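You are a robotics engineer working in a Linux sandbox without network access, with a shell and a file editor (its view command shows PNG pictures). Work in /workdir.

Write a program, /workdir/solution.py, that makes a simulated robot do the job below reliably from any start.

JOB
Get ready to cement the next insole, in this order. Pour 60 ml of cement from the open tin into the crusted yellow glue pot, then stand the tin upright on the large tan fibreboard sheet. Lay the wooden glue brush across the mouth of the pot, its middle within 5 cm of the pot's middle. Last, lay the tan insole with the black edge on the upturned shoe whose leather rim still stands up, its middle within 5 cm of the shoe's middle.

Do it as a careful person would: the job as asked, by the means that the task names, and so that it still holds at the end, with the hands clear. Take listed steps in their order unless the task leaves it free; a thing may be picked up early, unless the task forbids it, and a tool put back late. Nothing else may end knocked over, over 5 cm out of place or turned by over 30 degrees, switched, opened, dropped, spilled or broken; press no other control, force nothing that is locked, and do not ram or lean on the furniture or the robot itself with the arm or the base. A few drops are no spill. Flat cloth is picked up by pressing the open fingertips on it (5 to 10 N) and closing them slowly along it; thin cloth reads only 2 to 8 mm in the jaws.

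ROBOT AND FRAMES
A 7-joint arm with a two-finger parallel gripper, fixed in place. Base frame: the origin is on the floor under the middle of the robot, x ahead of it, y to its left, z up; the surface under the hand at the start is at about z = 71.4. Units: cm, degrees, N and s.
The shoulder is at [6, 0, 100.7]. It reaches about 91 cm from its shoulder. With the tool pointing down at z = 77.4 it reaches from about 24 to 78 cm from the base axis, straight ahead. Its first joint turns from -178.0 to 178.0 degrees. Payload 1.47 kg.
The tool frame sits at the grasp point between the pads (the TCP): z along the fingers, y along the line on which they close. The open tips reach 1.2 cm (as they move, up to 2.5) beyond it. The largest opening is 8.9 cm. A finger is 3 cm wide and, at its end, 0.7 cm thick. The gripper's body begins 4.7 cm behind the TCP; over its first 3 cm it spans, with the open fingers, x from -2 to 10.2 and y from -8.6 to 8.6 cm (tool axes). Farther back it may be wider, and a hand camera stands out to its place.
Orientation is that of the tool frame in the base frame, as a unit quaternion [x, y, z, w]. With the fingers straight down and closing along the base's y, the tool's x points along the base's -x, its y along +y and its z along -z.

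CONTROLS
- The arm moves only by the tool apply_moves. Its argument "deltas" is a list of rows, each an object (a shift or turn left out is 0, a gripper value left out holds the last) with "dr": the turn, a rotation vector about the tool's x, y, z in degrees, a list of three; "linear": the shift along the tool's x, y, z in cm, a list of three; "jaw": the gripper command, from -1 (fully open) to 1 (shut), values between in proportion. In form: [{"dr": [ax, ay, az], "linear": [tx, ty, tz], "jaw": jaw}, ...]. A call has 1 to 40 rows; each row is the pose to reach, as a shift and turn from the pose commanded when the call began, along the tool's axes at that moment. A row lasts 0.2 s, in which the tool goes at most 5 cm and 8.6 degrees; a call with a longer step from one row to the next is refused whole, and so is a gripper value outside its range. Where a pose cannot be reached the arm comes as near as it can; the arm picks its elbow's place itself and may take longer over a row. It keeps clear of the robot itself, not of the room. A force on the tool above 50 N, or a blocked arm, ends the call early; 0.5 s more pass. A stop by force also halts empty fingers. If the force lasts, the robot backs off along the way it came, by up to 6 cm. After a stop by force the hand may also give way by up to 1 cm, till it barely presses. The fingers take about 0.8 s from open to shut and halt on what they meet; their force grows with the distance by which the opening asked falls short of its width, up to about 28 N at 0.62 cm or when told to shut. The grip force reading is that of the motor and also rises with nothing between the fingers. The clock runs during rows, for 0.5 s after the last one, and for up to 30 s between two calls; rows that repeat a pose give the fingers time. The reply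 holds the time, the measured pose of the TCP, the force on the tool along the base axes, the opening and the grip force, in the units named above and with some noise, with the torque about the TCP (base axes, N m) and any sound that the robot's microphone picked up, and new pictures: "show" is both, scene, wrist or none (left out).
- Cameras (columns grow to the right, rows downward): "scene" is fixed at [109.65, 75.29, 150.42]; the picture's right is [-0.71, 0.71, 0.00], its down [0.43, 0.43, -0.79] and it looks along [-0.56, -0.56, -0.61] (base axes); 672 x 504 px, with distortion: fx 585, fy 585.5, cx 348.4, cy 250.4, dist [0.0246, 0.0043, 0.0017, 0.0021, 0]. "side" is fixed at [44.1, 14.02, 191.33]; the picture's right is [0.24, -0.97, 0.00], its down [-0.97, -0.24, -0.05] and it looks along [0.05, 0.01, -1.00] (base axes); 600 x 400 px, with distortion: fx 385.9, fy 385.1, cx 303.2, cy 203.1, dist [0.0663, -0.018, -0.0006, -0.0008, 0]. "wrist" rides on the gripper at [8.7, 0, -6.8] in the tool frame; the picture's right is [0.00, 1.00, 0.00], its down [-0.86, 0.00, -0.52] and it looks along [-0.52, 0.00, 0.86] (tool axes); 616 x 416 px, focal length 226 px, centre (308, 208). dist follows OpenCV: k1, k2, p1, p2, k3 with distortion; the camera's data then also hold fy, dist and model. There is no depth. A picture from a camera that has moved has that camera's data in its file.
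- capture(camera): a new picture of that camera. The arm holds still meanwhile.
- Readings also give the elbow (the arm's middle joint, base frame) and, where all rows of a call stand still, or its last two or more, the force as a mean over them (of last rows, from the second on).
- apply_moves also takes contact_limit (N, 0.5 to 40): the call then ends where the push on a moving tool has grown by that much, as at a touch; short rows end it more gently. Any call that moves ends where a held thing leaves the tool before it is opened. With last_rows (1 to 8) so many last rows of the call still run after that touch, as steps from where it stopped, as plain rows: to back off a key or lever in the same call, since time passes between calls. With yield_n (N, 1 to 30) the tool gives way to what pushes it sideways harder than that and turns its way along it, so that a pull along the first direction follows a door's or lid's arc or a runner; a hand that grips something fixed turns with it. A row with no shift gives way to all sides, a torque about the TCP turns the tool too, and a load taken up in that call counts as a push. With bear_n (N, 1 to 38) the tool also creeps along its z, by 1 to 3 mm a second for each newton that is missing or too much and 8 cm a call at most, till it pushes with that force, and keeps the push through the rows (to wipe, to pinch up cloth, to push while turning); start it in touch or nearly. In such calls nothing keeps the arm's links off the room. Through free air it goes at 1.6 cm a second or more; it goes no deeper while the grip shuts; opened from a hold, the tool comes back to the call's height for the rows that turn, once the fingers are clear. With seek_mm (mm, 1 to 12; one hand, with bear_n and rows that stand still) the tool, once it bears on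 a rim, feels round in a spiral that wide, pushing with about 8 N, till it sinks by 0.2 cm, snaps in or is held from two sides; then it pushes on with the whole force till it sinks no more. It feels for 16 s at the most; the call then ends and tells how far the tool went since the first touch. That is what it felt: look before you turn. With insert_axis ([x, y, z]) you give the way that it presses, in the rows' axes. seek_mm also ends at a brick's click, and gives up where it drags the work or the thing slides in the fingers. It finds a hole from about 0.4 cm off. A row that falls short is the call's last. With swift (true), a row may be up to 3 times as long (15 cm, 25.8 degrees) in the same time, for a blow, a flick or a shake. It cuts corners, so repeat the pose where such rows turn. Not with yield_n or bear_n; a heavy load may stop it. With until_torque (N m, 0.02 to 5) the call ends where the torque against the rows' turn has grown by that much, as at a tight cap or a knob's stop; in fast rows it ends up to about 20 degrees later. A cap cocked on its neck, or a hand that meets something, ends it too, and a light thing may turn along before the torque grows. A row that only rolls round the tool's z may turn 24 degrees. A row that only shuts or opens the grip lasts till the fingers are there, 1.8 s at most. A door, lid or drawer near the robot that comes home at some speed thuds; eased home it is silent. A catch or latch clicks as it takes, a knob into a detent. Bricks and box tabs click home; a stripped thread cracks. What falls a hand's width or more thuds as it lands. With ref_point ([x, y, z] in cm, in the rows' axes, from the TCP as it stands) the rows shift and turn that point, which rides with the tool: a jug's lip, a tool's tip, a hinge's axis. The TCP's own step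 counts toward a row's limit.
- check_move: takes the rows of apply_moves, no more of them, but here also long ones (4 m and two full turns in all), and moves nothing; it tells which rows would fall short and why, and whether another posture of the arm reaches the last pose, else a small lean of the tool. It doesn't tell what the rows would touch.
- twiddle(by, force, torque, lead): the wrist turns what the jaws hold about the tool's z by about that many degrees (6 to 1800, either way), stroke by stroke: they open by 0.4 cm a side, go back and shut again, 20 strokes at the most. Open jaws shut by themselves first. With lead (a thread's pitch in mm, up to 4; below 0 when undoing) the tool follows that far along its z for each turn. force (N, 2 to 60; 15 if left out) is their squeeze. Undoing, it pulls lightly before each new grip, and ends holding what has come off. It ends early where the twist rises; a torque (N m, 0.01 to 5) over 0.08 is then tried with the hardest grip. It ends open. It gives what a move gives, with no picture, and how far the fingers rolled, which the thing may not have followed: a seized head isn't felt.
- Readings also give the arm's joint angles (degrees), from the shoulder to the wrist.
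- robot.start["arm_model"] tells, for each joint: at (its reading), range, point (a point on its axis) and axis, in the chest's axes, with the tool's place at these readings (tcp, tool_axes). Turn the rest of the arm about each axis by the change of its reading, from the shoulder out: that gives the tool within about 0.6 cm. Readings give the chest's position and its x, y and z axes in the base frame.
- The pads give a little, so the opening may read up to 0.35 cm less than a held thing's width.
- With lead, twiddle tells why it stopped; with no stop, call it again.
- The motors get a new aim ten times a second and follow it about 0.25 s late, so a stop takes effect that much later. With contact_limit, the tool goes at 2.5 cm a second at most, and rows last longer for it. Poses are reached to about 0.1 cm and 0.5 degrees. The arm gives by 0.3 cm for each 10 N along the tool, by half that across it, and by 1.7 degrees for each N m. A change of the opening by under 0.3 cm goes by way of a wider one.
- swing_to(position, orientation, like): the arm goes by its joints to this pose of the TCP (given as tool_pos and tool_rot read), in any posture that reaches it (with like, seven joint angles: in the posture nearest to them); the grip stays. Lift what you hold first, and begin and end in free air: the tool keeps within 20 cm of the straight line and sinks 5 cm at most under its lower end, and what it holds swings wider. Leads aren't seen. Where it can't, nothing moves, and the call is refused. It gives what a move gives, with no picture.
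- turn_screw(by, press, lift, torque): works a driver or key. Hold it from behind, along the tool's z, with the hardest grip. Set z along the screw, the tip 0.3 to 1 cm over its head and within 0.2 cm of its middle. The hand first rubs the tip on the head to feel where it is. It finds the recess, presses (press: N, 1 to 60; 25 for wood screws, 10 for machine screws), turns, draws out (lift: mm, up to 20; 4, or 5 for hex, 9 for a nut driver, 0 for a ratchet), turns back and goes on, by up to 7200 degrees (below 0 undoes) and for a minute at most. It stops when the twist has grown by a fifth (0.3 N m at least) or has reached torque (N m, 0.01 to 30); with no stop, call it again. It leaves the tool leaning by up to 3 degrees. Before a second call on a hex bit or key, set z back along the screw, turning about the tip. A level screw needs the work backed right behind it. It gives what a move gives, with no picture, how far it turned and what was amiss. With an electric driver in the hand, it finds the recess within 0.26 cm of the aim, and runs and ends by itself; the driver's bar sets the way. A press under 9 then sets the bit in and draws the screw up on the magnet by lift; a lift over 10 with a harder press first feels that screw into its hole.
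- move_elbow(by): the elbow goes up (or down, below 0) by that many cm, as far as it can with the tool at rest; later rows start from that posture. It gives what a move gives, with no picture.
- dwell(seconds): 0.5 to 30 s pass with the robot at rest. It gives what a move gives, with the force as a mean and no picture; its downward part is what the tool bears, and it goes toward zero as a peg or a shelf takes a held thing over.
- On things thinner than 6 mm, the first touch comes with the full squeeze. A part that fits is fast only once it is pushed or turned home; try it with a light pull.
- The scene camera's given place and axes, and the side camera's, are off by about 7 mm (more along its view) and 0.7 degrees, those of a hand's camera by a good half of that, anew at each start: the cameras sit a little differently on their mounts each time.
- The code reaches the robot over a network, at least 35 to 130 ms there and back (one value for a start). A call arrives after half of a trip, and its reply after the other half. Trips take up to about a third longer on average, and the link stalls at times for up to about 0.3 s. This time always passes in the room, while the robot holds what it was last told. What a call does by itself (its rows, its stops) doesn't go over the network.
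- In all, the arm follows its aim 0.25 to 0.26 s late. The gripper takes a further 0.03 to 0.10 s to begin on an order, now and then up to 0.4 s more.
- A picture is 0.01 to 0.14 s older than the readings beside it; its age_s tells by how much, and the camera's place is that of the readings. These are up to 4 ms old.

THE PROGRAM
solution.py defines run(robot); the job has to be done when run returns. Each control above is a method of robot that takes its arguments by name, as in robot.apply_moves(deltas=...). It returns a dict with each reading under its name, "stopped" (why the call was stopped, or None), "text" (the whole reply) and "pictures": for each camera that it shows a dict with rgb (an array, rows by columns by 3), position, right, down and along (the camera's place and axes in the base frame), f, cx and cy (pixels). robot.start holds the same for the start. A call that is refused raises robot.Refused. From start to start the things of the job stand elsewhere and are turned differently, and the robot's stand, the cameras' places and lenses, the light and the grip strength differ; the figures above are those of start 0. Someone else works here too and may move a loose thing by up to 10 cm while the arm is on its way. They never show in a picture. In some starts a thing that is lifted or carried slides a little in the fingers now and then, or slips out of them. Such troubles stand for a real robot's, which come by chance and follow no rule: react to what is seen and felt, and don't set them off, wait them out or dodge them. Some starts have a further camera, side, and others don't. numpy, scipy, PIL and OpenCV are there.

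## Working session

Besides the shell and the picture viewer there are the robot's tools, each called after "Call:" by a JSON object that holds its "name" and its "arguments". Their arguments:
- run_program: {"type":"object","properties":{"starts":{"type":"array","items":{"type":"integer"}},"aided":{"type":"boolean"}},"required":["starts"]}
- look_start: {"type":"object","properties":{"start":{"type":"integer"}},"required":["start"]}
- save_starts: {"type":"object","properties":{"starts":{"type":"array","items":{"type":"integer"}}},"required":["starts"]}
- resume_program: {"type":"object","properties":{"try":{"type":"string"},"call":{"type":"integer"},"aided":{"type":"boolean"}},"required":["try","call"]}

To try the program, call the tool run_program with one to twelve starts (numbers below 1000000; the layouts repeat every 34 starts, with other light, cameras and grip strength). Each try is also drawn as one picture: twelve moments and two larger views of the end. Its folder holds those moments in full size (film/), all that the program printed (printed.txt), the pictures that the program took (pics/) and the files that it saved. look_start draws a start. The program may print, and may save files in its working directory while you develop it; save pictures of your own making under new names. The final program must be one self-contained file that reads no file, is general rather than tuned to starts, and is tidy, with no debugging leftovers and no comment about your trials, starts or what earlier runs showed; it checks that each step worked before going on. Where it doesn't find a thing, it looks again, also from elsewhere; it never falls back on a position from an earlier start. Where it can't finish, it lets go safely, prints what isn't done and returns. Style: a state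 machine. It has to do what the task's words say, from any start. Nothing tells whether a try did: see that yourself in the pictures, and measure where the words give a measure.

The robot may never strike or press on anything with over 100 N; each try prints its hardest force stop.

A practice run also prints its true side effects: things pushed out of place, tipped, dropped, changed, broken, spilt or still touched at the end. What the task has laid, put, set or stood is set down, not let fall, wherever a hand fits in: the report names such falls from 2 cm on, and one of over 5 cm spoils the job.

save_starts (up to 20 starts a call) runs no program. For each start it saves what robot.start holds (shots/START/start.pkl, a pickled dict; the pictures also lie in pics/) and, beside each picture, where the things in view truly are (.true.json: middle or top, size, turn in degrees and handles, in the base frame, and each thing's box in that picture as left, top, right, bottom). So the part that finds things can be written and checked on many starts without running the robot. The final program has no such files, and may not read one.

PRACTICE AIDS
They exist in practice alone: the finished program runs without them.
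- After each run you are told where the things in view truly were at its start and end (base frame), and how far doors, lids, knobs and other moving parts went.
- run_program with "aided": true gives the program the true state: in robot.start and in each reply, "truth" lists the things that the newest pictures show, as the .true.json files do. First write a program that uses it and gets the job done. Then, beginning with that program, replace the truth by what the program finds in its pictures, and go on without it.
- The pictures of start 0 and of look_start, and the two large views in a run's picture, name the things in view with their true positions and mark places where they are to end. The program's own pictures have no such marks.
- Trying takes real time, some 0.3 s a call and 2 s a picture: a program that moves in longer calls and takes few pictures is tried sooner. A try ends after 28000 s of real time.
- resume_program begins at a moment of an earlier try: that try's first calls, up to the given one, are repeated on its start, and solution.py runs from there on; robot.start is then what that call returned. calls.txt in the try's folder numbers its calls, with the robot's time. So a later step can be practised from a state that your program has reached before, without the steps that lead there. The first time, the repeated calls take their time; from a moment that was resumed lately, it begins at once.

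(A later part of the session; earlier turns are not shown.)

View /workdir/out/p213.png

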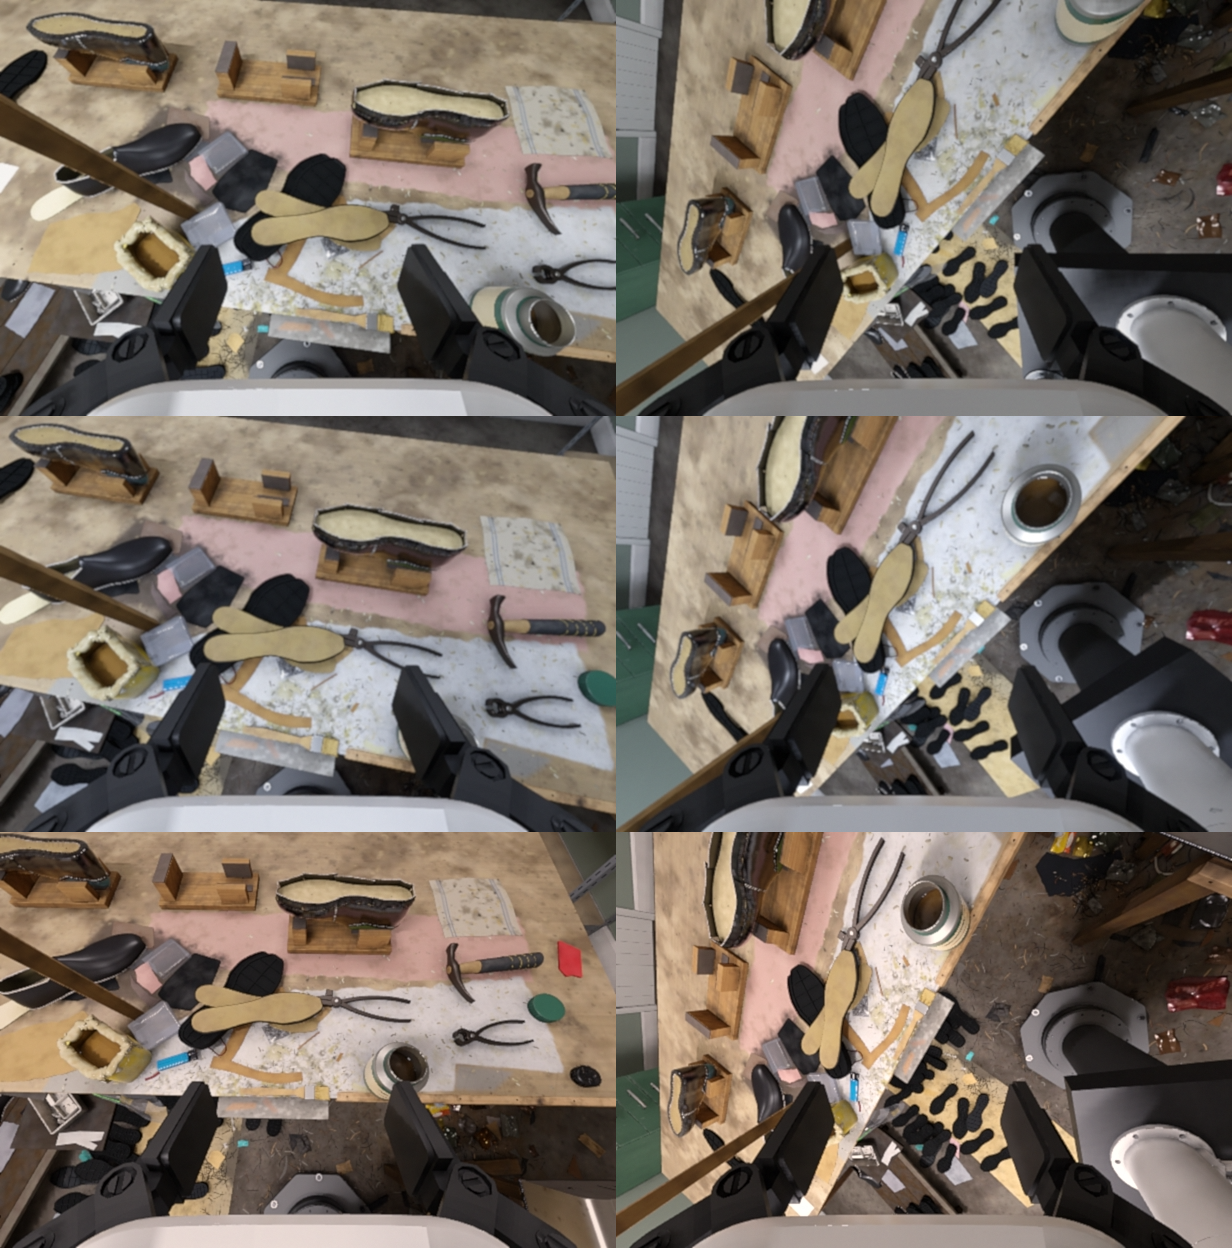

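```bash
cd /workdir; ls; cat mk.sh; wc -l src/*; cat src/a_head.py src/b_arm.py
```

```text
dev
mk.sh
out
pics
runs
shots
solution.py
src
start0
#!/bin/sh
cd /workdir; cat src/a_head.py src/b_arm.py src/c_vision.py src/d_job.py > solution.py
[ "$1" = dev ] && cat src/z_dev.py >> solution.py
python3 -c "exec(open('solution.py').read())" && wc -l solution.py
   76 src/a_head.py
  151 src/b_arm.py
  308 src/c_vision.py
  499 src/d_job.py
  149 src/truth_job.py
  102 src/z_dev.py
 1285 total
"""Pour cement into the glue pot, stand the tin on the fibreboard sheet, lay the
brush across the pot and lay the insole on the upturned shoe.

Lengths are in cm, angles in degrees and forces in N, all in the base frame.
"""
import contextlib
import itertools
from collections import Counter
from types import SimpleNamespace as Thing

import cv2
import numpy as np
from scipy.optimize import least_squares
from scipy.spatial.distance import cdist
from scipy.spatial.transform import Rotation

UP = np.array([0.0, 0.0, 1.0])


class Trouble(Exception):
    """A step did not work out; the message tells what was seen or felt."""


class Slipped(Trouble):
    """The thing that was being carried has left the fingers."""


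# ---------------------------------------------------------------- geometry

def unit(v):
    return v / np.linalg.norm(v, axis=-1, keepdims=True)


def sin(angle):
    return np.sin(np.radians(angle))


def cos(angle):
    return np.cos(np.radians(angle))


def wrap(angle, period=360):
    return (angle + period / 2) % period - period / 2


def heading(angle):
    return np.array([cos(angle), sin(angle), 0.0])


def azimuth(v):
    return np.degrees(np.arctan2(v[1], v[0]))


def at_height(p, z):
    return np.array([p[0], p[1], z])


def apart(p, q):
    """Horizontal distance between two points."""
    return np.hypot(p[0] - q[0], p[1] - q[1])


def turn(vector):
    """Rotation matrix of a rotation vector in degrees."""
    return Rotation.from_rotvec(np.array(vector, float), degrees=True).as_matrix()


def turn_vector(matrix):
    return Rotation.from_matrix(matrix).as_rotvec(degrees=True)


def hand(camera, toward=0.0, lean=0.0):
    """Tool axes with the camera on the side `camera` and the fingers pointing
    down, then leaned so that they point toward the azimuth `toward`."""
    down = turn(camera * UP) @ np.diag([1.0, -1.0, -1.0])
    return turn(lean * heading(toward - 90)) @ down
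# --------------------------------------------------------------------- arm

FULL_OPENING = 8.87
FINGER_LENGTH = 2.5       # how far the nearly shut tips reach beyond the TCP
ARM_REACH = 64.0          # shoulder to wrist, a little short of the full stretch
WRIST_BACK, WRIST_ASIDE = 24.7, 7.6


def fingertip(opening):
    """How far the tips reach beyond the TCP; they move on a 5.5 cm link."""
    return FINGER_LENGTH - 5.5 + np.sqrt(5.5 ** 2 - (opening / 2 - 0.89) ** 2)


class Arm:
    """Moves the tool along arcs round the shoulder, which keeps the last joint
    inside its range and the elbow over the arm."""

    def __init__(self, robot):
        self.robot = robot
        start = robot.start
        self.shoulder = (np.array(start["chest position"]) + np.array(
            start["arm_model"]["point"][0]) @ np.array(start["chest axes"]))
        self.gripping = False
        self.read(start)

    def read(self, reply):
        self.reply = reply
        self.p = np.array(reply["tool_pos"], float)
        self.R = Rotation.from_quat(reply["tool_rot"]).as_matrix()
        self.opening = reply["opening"]
        if self.gripping and (self.opening < 0.3 or "left the tool" in (reply["stopped"] or "")):
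            self.gripping = False
            raise Slipped("it slipped out of the fingers")
        return reply

    def bearing(self, p):
        return azimuth(p - self.shoulder)

    def radius(self, p):
        return apart(p, self.shoulder)

    def point(self, bearing, radius, z):
        return at_height(self.shoulder + radius * heading(bearing), z)

    def reaches(self, p, R):
        way = p - WRIST_BACK * R[:, 2] - self.shoulder
        across = np.linalg.norm(np.cross(way, R[:, 2])) - WRIST_ASIDE
        return np.hypot(way @ R[:, 2], across) <= ARM_REACH

    def to_polar(self, p, R):
        """Bearing, radius, height, spin and the two leans of a pose."""
        bearing = self.bearing(p)
        local = turn(-bearing * UP) @ R
        toward, lean = azimuth(local[:, 2]), np.degrees(np.arccos(np.clip(-local[2, 2], -1, 1)))
        tip = lean * heading(toward - 90)
        spin = azimuth((turn(-tip) @ local)[:, 0])
        return np.array([bearing, self.radius(p), p[2], spin, tip[0], tip[1]])

    def from_polar(self, q):
        bearing, radius, z, spin, *tip = q
        return self.point(bearing, radius, z), turn(bearing * UP) @ turn([*tip, 0]) @ hand(spin)

    def steps(self, poses, speed=20, rate=36):
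        """Poses 0.2 s apart through the given ones, eased in and out."""
        knots = [self.to_polar(self.p, self.R)] + [self.to_polar(*pose) for pose in poses]
        fine = np.vstack([np.linspace(a, b, 12) for a, b in zip(knots, knots[1:])])
        places, axes = map(np.array, zip(*map(self.from_polar, fine)))
        shift = np.linalg.norm(np.diff(places, axis=0), axis=1)
        swing = np.linalg.norm(turn_vector(axes[1:] @ axes[:-1].transpose(0, 2, 1)), axis=1)
        cost = np.r_[0, np.cumsum(np.maximum(shift / speed, swing / rate) / 0.2 + 1e-9)]
        count = np.arange(1, int(np.ceil(cost[-1])) + 3)
        pace = np.cumsum(np.minimum(3, np.minimum(count, count[::-1])) / 3)
        marks = pace / pace[-1] * cost[-1]
        columns = [np.interp(marks, cost, column) for column in fine.T]
        return [self.from_polar(q) for q in np.transpose(columns)]

    def follow(self, poses, speed=20, rate=36, opening=None, look=False, touch=None):
        """Go through the poses at `speed` cm/s and `rate` degrees/s at most.
        With `touch`, stop at a push of that many N and tell whether one came."""
        steps = self.steps(poses, speed, rate)
        steps += steps[-1:] * (3 if look else 0)
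        while steps:
            rows = []
            for p, R in steps[:40]:
                dr = turn_vector(self.R.T @ R)
                if rows and np.linalg.norm(dr) > 165:
                    break
                rows.append({"linear": (self.R.T @ (p - self.p)).tolist(), "dr": dr.tolist()})
                if opening is not None:
                    rows[-1]["jaw"] = 1 - 2 * opening / FULL_OPENING
            steps = steps[len(rows):]
            options = {"contact_limit": touch} if touch else {}
            if look and not steps:
                options["show"] = "wrist"
            stopped = self.read(self.robot.apply_moves(deltas=rows, **options))["stopped"]
            if stopped and touch:
                return True
            if stopped:
                raise Trouble("the arm was stopped: " + stopped)
        if np.linalg.norm(self.p - poses[-1][0]) > 1.0:
            raise Trouble("the arm fell short of its aim")
        return False

    def move(self, p, R=None, **options):
        return self.follow([(p, self.R if R is None else R)], **options)

    def set_fingers(self, opening, seconds=0.0):
        """Bring the fingers to an opening (0 grips), evenly over `seconds`."""
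        self.gripping = False
        widths = np.linspace(self.opening, opening, int(seconds / 0.2) + 2)[1:].tolist()
        rows = [{"jaw": float(np.clip(1 - 2 * w / FULL_OPENING, -1, 1))} for w in widths + [opening] * 3]
        self.read(self.robot.apply_moves(deltas=rows))

    def swing(self, R):
        """Turn the tool to R where it is, into the posture with the elbow on top."""
        bearing, radius, _, spin, *_ = self.to_polar(self.p, R)
        like = [bearing, 2 * (radius - 48), 0, 190 - 1.6 * radius, 0, 70, -spin]
        self.read(self.robot.swing_to(position=self.p.tolist(), like=[float(angle) for angle in like],
                                      orientation=Rotation.from_matrix(R).as_quat().tolist()))

    def raise_elbow(self, may_swing=False):
        """Bring the elbow back over the arm when it has strayed to one side."""
        stray = abs(self.reply["joint angles"][2])
        with contextlib.suppress(self.robot.Refused):
            if may_swing and stray > 60:
                self.swing(self.R)
            elif stray > 15:
                self.read(self.robot.move_elbow(by=20))

    def weigh(self, seconds):
        """The load that hangs on the tool, as a mean over that time."""
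        spells = int(np.ceil(seconds / 30))
        forces = [self.read(self.robot.dwell(seconds=seconds / spells))["mean force"][2]
                  for _ in range(spells)]
        return -np.mean(forces)


def clearance(pole, p, R, opening, cargo):
    """The gap between an upright obstacle and the hand at a pose, with the points
    `cargo` (tool frame) in it."""
    points = (pole.line - p) @ R
    wide = max(opening / 2 + 4.2, 5.8)
    boxes = np.array([[-1.5, 1.5, -opening / 2 - 1.5, opening / 2 + 1.5, -3, 2.5],   # fingers
                      [-2, 2, -wide, wide, -9, -3],                                  # their links
                      [-3.8, 3.8, -5.4, 5.4, -16, -6.5],                             # body
                      [-6, 0, -2.5, 2.5, -13, -8],                                   # plug
                      [0, 10.5, -2.6, 2.6, -13, -4.7]])[:, None]                     # camera
    outside = np.maximum(np.maximum(boxes[..., 0::2] - points, points - boxes[..., 1::2]), 0)
    wrist = np.linspace([0, 0, -16], [0, 0, -26], 6)
    return min(np.linalg.norm(outside, axis=2).min(), cdist(points, wrist).min() - 5.5,
               *(cdist(points, hull).min() for hull in cargo)) - pole.radius
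```

```bash
cd /workdir; cat src/c_vision.py
```

```text
# ---------------------------------------------------------------- pictures

# Colours against white: log(red/green) and its spread, log(green/blue) and its
# spread, and the lowest and highest log brightness.
COLOURS = {
    "tan": (0.11, 0.04, 0.33, 0.08, -1.2, 0.3),
    "wood": (0.14, 0.045, 0.31, 0.10, -1.1, 0.4),
    "board": (0.14, 0.035, 0.36, 0.08, -0.8, 0.4),
    "bristle": (0.11, 0.05, 0.44, 0.12, -1.1, 0.4),
    "cream": (0.05, 0.035, 0.20, 0.08, -0.8, 0.5),
    "cement": (0.28, 0.10, 0.62, 0.20, -1.9, -0.1),
    "brown": (0.27, 0.10, 0.45, 0.16, -1.9, -0.1),
    "green": (-0.35, 0.17, 0.08, 0.10, -1.9, 0.0),
    "grey": (0.0, 0.04, 0.0, 0.06, -1.2, 0.6),
    "dim": (0.0, 9.0, 0.0, 9.0, -9.0, -0.7),
    "black": (0.0, 0.25, 0.0, 0.35, -9.0, -1.0),
}


def block(low, high):
    return np.array(list(itertools.product(*zip(low, high))), float)


def gripper_blocks(opening):
    """Convex pieces, in the tool frame, that cover the fingers and the palm."""
    tip, half = fingertip(opening), opening / 2
    pad = block([-1.6, half - 0.15, tip - 4.2], [1.6, half + 1.1, tip + 0.1])
    link = np.vstack([block([-1.9, half - 0.2, tip - 5.4], [1.9, half + 2.3, tip - 3.6]),
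                      block([-2.0, 1.0, -7.0], [2.0, 6.2, -6.5])])
    return [pad, link, pad * [1, -1, 1], link * [1, -1, 1]]


class View:
    """A picture of the hand camera, with the hand and what it holds blanked."""

    def __init__(self, reply, cargo=()):
        picture = reply["pictures"]["wrist"]
        self.rgb = picture["rgb"]
        self.focal, self.centre = picture["f"], np.array([picture["cx"], picture["cy"]])
        left, _, right = np.linalg.svd(np.transpose([picture[k] for k in ("right", "down", "along")]))
        self.given = np.array(picture["position"], float), left @ right
        self.origin, self.axes = self.given
        self.white, self.layers = None, {}
        self.p, self.R = np.array(reply["tool_pos"]), Rotation.from_quat(reply["tool_rot"]).as_matrix()
        self.blanked = [*gripper_blocks(reply["opening"]), *cargo]

    def correct(self, mount, white=None):
        """Apply the camera's mounting error (shift, turn) and the light's colour."""
        origin, axes = self.given
        self.origin, self.axes = origin + axes @ mount[:3], axes @ turn(mount[3:])
        self.white = white
        return self

    def rays(self, pixels):
        return np.c_[(pixels - self.centre) / self.focal, np.ones(len(pixels))] @ self.axes.T

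    def free(self):
        """Mask of the pixels that show the room."""
        mask = np.ones(self.rgb.shape[:2], np.uint8)
        mask[int(0.87 * len(mask)):] = 0
        for corners in self.blanked:
            local = (corners @ self.R.T + self.p - self.origin) @ self.axes
            pixels = self.focal * local[:, :2] / np.maximum(local[:, 2:], 1) + self.centre
            cv2.fillConvexPoly(mask, cv2.convexHull(pixels.astype(np.int32)), 0)
        return cv2.erode(mask, np.ones((5, 5), np.uint8))

    def layer(self, name):
        """How well each pixel fits a colour or feature, 0 to 1; NaN where blanked."""
        if name.startswith("not ") and name not in self.layers:
            self.layers[name] = 1 - self.layer(name[4:])
        if name not in self.layers:
            tone = np.log((cv2.GaussianBlur(self.rgb.astype(np.float32), (0, 0), 0.6) + 8) / (self.white + 8))
            red, green, blue = cv2.split(tone.astype(np.float32))
            if name in COLOURS:
                u, du, v, dv, low, high = COLOURS[name]
                outside = np.maximum(0, np.maximum(low - green, green - high))
                fit = np.exp(-0.5 * (((red - green - u) / du) ** 2 + ((green - blue - v) / dv) ** 2
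                                     + (outside / 0.2) ** 2))
            elif name == "edge":
                slopes = [cv2.Sobel(c, -1, i, 1 - i) for c in (green, 2 * (red - blue)) for i in (0, 1)]
                fit = np.tanh(np.sqrt(sum(s ** 2 for s in slopes)))
            else:
                channel, kind = (blue, cv2.MORPH_TOPHAT) if name == "white line" else (red, cv2.MORPH_BLACKHAT)
                fit = np.tanh(2 * cv2.morphologyEx(channel, kind, np.ones((7, 7), np.uint8)))
            fit = cv2.GaussianBlur(fit, (0, 0), 0.8)
            self.layers[name] = np.where(self.free(), fit, np.nan).astype(np.float32)
        return self.layers[name]

    def pixels(self, points):
        """Columns and rows of an array of points (any x any x 3, float32)."""
        x, y, z = cv2.split(cv2.transform(points, np.c_[self.axes.T, -self.origin @ self.axes]))
        scale = self.focal / np.maximum(z, 1e-3)
        return x * scale + float(self.centre[0]), y * scale + float(self.centre[1])


def white_of(views):
    """The colour that white has in this light: that of the brightest in blue."""
    pixels = np.vstack([view.rgb[view.free() > 0][::7] for view in views]).astype(float)
    pixels = pixels[pixels.max(axis=1) < 250]
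    low, high = np.percentile(pixels[:, 2], [93, 98])
    return np.median(pixels[(pixels[:, 2] >= low) & (pixels[:, 2] <= high)], axis=0)


def calibrate(views):
    """The camera's mounting error and the bench's height, from spots that are
    seen in two pictures."""
    sift = cv2.SIFT_create(1500, contrastThreshold=0.02)
    spots = [sift.detectAndCompute(cv2.cvtColor(v.rgb, cv2.COLOR_RGB2GRAY), v.free()) for v in views]
    pairs = []
    for (a, (keys_a, marks_a)), (b, (keys_b, marks_b)) in itertools.combinations(zip(views, spots), 2):
        if min(len(keys_a), len(keys_b)) < 2 or np.linalg.norm(a.origin - b.origin) < 3:
            continue
        pixels = np.array([keys_a[m.queryIdx].pt + keys_b[m.trainIdx].pt
                           for m, rival in cv2.BFMatcher().knnMatch(marks_a, marks_b, k=2)
                           if m.distance < 0.7 * rival.distance]) - 0.25
        if len(pixels) > 5:
            pairs.append((a, b, pixels))
    if sum(len(pixels) for *_, pixels in pairs) < 150:
        raise Trouble("too few spots of the bench are seen twice")

    def meet(mount):
        """By how many pixels each two rays miss, and the heights where they meet."""
        misses, heights = [], []
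        for a, b, pixels in pairs:
            one, two = a.correct(mount).rays(pixels[:, :2]), b.correct(mount).rays(pixels[:, 2:])
            normal, base = np.cross(one, two), b.origin - a.origin
            square = (normal ** 2).sum(axis=1) + 1e-9
            first, second = ((np.cross(base, ray) * normal).sum(axis=1) / square for ray in (two, one))
            misses.append(a.focal * (normal @ base) / np.sqrt(square) / np.hypot(first, second))
            heights.append(a.origin[2] + first * one[:, 2])
        return np.concatenate(misses), np.concatenate(heights)

    mount = np.zeros(6)
    for scale in (2, 0.7, 0.3):
        mount = least_squares(lambda x: meet(x)[0], mount, loss="cauchy", f_scale=scale).x
    misses, heights = meet(mount)
    heights = heights[(np.abs(misses) < 0.5) & (heights > 40)]
    crowd = (np.abs(heights[:, None] - heights) < 0.3).sum(axis=1)
    return mount, np.median(heights[np.abs(heights - heights[crowd.argmax()]) < 0.4])


# ------------------------------------------------------------------ things

def border(corners, offsets=(0,), z=0.0, step=0.7):
    """Points round an anticlockwise polygon, pushed outward by each offset."""
    loop = np.array([*corners, corners[0]], float)
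    run = np.r_[0, np.cumsum(np.linalg.norm(np.diff(loop, axis=0), axis=1))]
    marks = np.linspace(0, run[-1], int(run[-1] / step), endpoint=False)
    points = np.transpose([np.interp(marks, run, column) for column in loop.T] + [np.full(len(marks), z)])
    outward = np.cross(unit(np.roll(points, -1, axis=0) - np.roll(points, 1, axis=0)), UP)
    return np.vstack([points + offset * outward for offset in offsets])


def oblong(x0, x1, half):
    return [(x0, -half), (x1, -half), (x1, half), (x0, half)]


def arcs(span, *rings):
    """Points on rings (radius, z), up to `span` degrees to both sides of +x."""
    return np.array([at_height(radius * heading(angle), z)
                     for radius, z in rings for angle in np.linspace(-span, span, 3 + span // 5)])


def strands(*offsets):
    return np.array([[0, y, z] for y in offsets for z in range(6, 46)], float)


class Kind:
    """What a thing looks like, in a frame of its own that lies in its top.

    parts:   (layer, points) that a picture should show
    heights: where that frame may be above the bench
    leeway:  how far its height, roll and pitch may differ from that and from level
    least:   the likeness from which on it counts as seen
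    hull:    points that enclose it, for things that are carried
    round_:  it has no front, so its +x is taken to face the camera
    """

    def __init__(self, name, parts, heights, leeway, least, hull=None, round_=False):
        shuffle = np.random.default_rng(0).permutation
        self.name, self.parts = name, [(layer, shuffle(points)) for layer, points in parts]
        self.heights, self.least, self.hull, self.round = heights, least, hull, round_
        self.spread = np.array([0.7, 0.7, *leeway, 0 if round_ else 5])


INSOLE_OUTLINE = [
    (-13.1, 0), (-12.6, -1.4), (-11.4, -2.2), (-9, -2.45), (-4, -2.0), (-1.6, -1.85), (0, -2.0), (3.1, -3.15),
    (4.6, -3.45), (7.1, -3.5), (9, -3.15), (11, -2.3), (13.05, -1.0), (13.05, 0.8), (11, 2.0), (9, 2.8),
    (7.1, 3.3), (4.6, 3.5), (2, 3.35), (-2, 2.7), (-6, 2.5), (-10, 2.5), (-11.3, 2.35), (-12.5, 1.6)]
SHOE_RIM = [
    (-13.6, -1.5), (-11.2, -2.75), (-5.6, -2.65), (-1, -3.15), (2, -3.9), (8.4, -3.95), (13.8, -1.4),
    (13.8, 1.8), (8.4, 4.1), (4, 3.5), (1.5, 2.6), (-2, 2.0), (-5.5, 2.2), (-11, 2.85), (-13.6, 1.6)]
SHEET_OUTLINE = [
    (-10.2, -8), (-1.1, -7.4), (4.4, -6.3), (10.3, -4.2), (8.3, -1.7), (7.2, 1.3), (7.1, 6.8), (5.3, 8.3),
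    (0.7, 5.7), (-5.7, 3.8), (-10.8, 1.5)]
HANDLE_OUTLINE = [
    (-8.6, -0.5), (-4, -0.75), (1.8, -0.5), (3.9, -1.15), (3.9, 1.15), (1.8, 0.5), (-4, 0.75), (-8.6, 0.5)]

TIN = Kind("tin", [
    ("white line", arcs(180, (2.93, 0))),
    ("green", np.vstack([arcs(70, (3.12, -1.65)), arcs(40, (4.5, -3.1), (4.5, -3.7))])),
    ("grey", arcs(100, (3.5, -2.0), (4.1, -2.35))),
    ("dim", arcs(100, (1.0, 0), (2.3, 0)))],
    heights=[11.0], leeway=(0.3, 1, 1), least=0.33, round_=True,
    hull=arcs(180, (3.1, 0), (4.6, -2.5), (4.6, -5), (4.6, -8), (4.6, -11)))
POT = Kind("pot", [
    ("cream", border(oblong(-4.6, 4.5, 2.4), (0.3, 0.7, 1.2))),
    ("cement", border(oblong(-4.6, 4.5, 2.4), (-0.3, -0.8, -1.6)))],
    heights=[6.3], leeway=(0.1, 0, 0), least=0.5)
POST = Kind("post", [
    ("brown", strands(-0.6, 0, 0.6)),
    ("edge", strands(-1.4, 1.4)),
    ("not brown", strands(-2.4, 2.4))],
    heights=[0.0], leeway=(0, 4, 4), least=0.5, round_=True)
SHEET = Kind("sheet", [
    ("board", border(SHEET_OUTLINE, (-0.4, -1.5, -3.5), step=1.2)),
    ("not board", border(SHEET_OUTLINE, (0.4, 1.5), step=1.2))],
    heights=[0.2], leeway=(0, 0, 0), least=0.68)
BRUSH = Kind("brush", [
    ("wood", border(HANDLE_OUTLINE, (-0.15, -0.4))),
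    ("not wood", border(HANDLE_OUTLINE, (0.2, 0.5))),
    ("grey", border(oblong(4.1, 5.9, 1.3), (-0.2, -0.5), step=0.4)),
    ("bristle", border(oblong(5.9, 8.6, 1.3), (-0.2, -0.6), step=0.5))],
    heights=[0.65], leeway=(0.3, 0, 1), least=0.55, hull=border(oblong(-8.8, 8.8, 1.3)))
INSOLE = Kind("insole", [
    ("tan", border(INSOLE_OUTLINE, (-0.2, -0.6, -1.5))),
    ("not tan", border(INSOLE_OUTLINE, (0.12, 0.6))),
    ("black line", border(INSOLE_OUTLINE, (0.12,), z=-0.05))],
    heights=[1.0, 3.5], leeway=(1.0, 3, 5), least=0.52, hull=border(INSOLE_OUTLINE, (0.4,)))
SHOE = Kind("shoe", [
    ("cream", border(SHOE_RIM, (-1.0, -1.8), z=-1.3)),
    ("white line", border(SHOE_RIM, step=0.5)),
    ("black", border(SHOE_RIM, (0.1,), z=-1.2)),
    ("not cream", border(SHOE_RIM, (0.7,)))],
    heights=[12.4], leeway=(0.3, 0, 0), least=0.45)


def placed(points, places, axes):
    """A thing's points at each of many poses: points x poses x 3."""
    matrix = np.concatenate([axes, places[:, :, None]], axis=2).reshape(-1, 4).astype(np.float32)
    return (np.c_[points, np.ones(len(points))].astype(np.float32) @ matrix.T).reshape(len(points), -1, 3)


def facing(view, places, axes):
    """The axes of round things, turned so that their +x is toward the camera."""
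    side = unit(np.cross(axes[:, :, 2], view.origin - places))
    return np.stack([np.cross(side, axes[:, :, 2]), side, axes[:, :, 2]], axis=2)


def likeness(kind, views, places, axes, detail=None):
    """How well the pictures show the thing at each pose, from 0 to 1, judged by
    `detail` points of each part. A point that no picture shows counts as 0.2."""
    fit = 1.0
    turned = [facing(view, places, axes) for view in views] if kind.round else None
    for layer, points in kind.parts:
        points, total, count = points[:detail], 0.0, 0
        world = placed(points, places, axes)
        for number, view in enumerate(views):
            if kind.round:
                world = placed(points, places, turned[number])
            values = cv2.remap(view.layer(layer), *view.pixels(world), cv2.INTER_LINEAR, borderValue=np.nan)
            total, count = total + np.fmax(values, 0), count + np.isfinite(values).astype(np.float32)
        fit = fit * ((total + 0.002) / (count + 0.01)).mean(axis=0)
    return fit ** (1 / len(kind.parts))


def refine(kind, views, p, R, spread, rounds=14):
    """Improve a pose by drawing ever closer guesses round the best ones."""
    random = np.random.default_rng(0)
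    mean, scatter = np.zeros(6), np.eye(6)
    for _ in range(rounds):
        guesses = np.vstack([mean, random.multivariate_normal(mean, scatter, 200)])
        places, axes = p + (guesses * spread)[:, :3] @ R.T, R @ turn((guesses * spread)[:, 3:])
        fits = likeness(kind, views, places, axes)
        best = np.argsort(0.002 * (guesses ** 2).sum(axis=1) - fits)[:25]
        steps = guesses[best] - mean
        mean, scatter = guesses[best].mean(axis=0), 0.3 * scatter + 0.7 * steps.T @ steps / len(best)
    first = best[0]
    return Thing(p=places[first], R=axes[first], yaw=azimuth(axes[first, :, 0]), fit=fits[first])


def search(kind, views, places):
    """The best match of a thing at any of the places, turned any way."""
    yaws = np.arange(0, 1 if kind.round else 360, 10)
    axes = turn(yaws[:, None] * UP)
    spots, turns = np.indices((len(places), len(yaws))).reshape(2, -1)
    for detail, keep in ((4, 40000), (12, 2000), (None, 2000)):
        fits = [likeness(kind, views, places[spots[i:i + 8000]], axes[turns[i:i + 8000]], detail)
                for i in range(0, len(spots), 8000)]
        best = np.argsort(-np.concatenate(fits))[:keep]
        spots, turns = spots[best], turns[best]
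    found = []
    while len(spots) and len(found) < 6:
        p, yaw = places[spots[0]], yaws[turns[0]]
        found.append(refine(kind, views, p, axes[turns[0]], kind.spread, rounds=6))
        others = apart(places[spots].T, p) + np.abs(wrap(yaws[turns] - yaw)) / 10 > 3
        spots, turns = spots[others], turns[others]
    best = max(found, key=lambda thing: thing.fit)
    return refine(kind, views, best.p, best.R, kind.spread / 2)


def grid(centre, reach, heights):
    """Places 1 cm apart, up to `reach` from a centre, at each of the heights."""
    offsets = np.mgrid[-reach:reach + 1, -reach:reach + 1].reshape(2, -1).T
    level = centre[:2] + offsets[np.hypot(*offsets.T) <= reach]
    return np.vstack([np.c_[level, np.full(len(level), z)] for z in heights])
```

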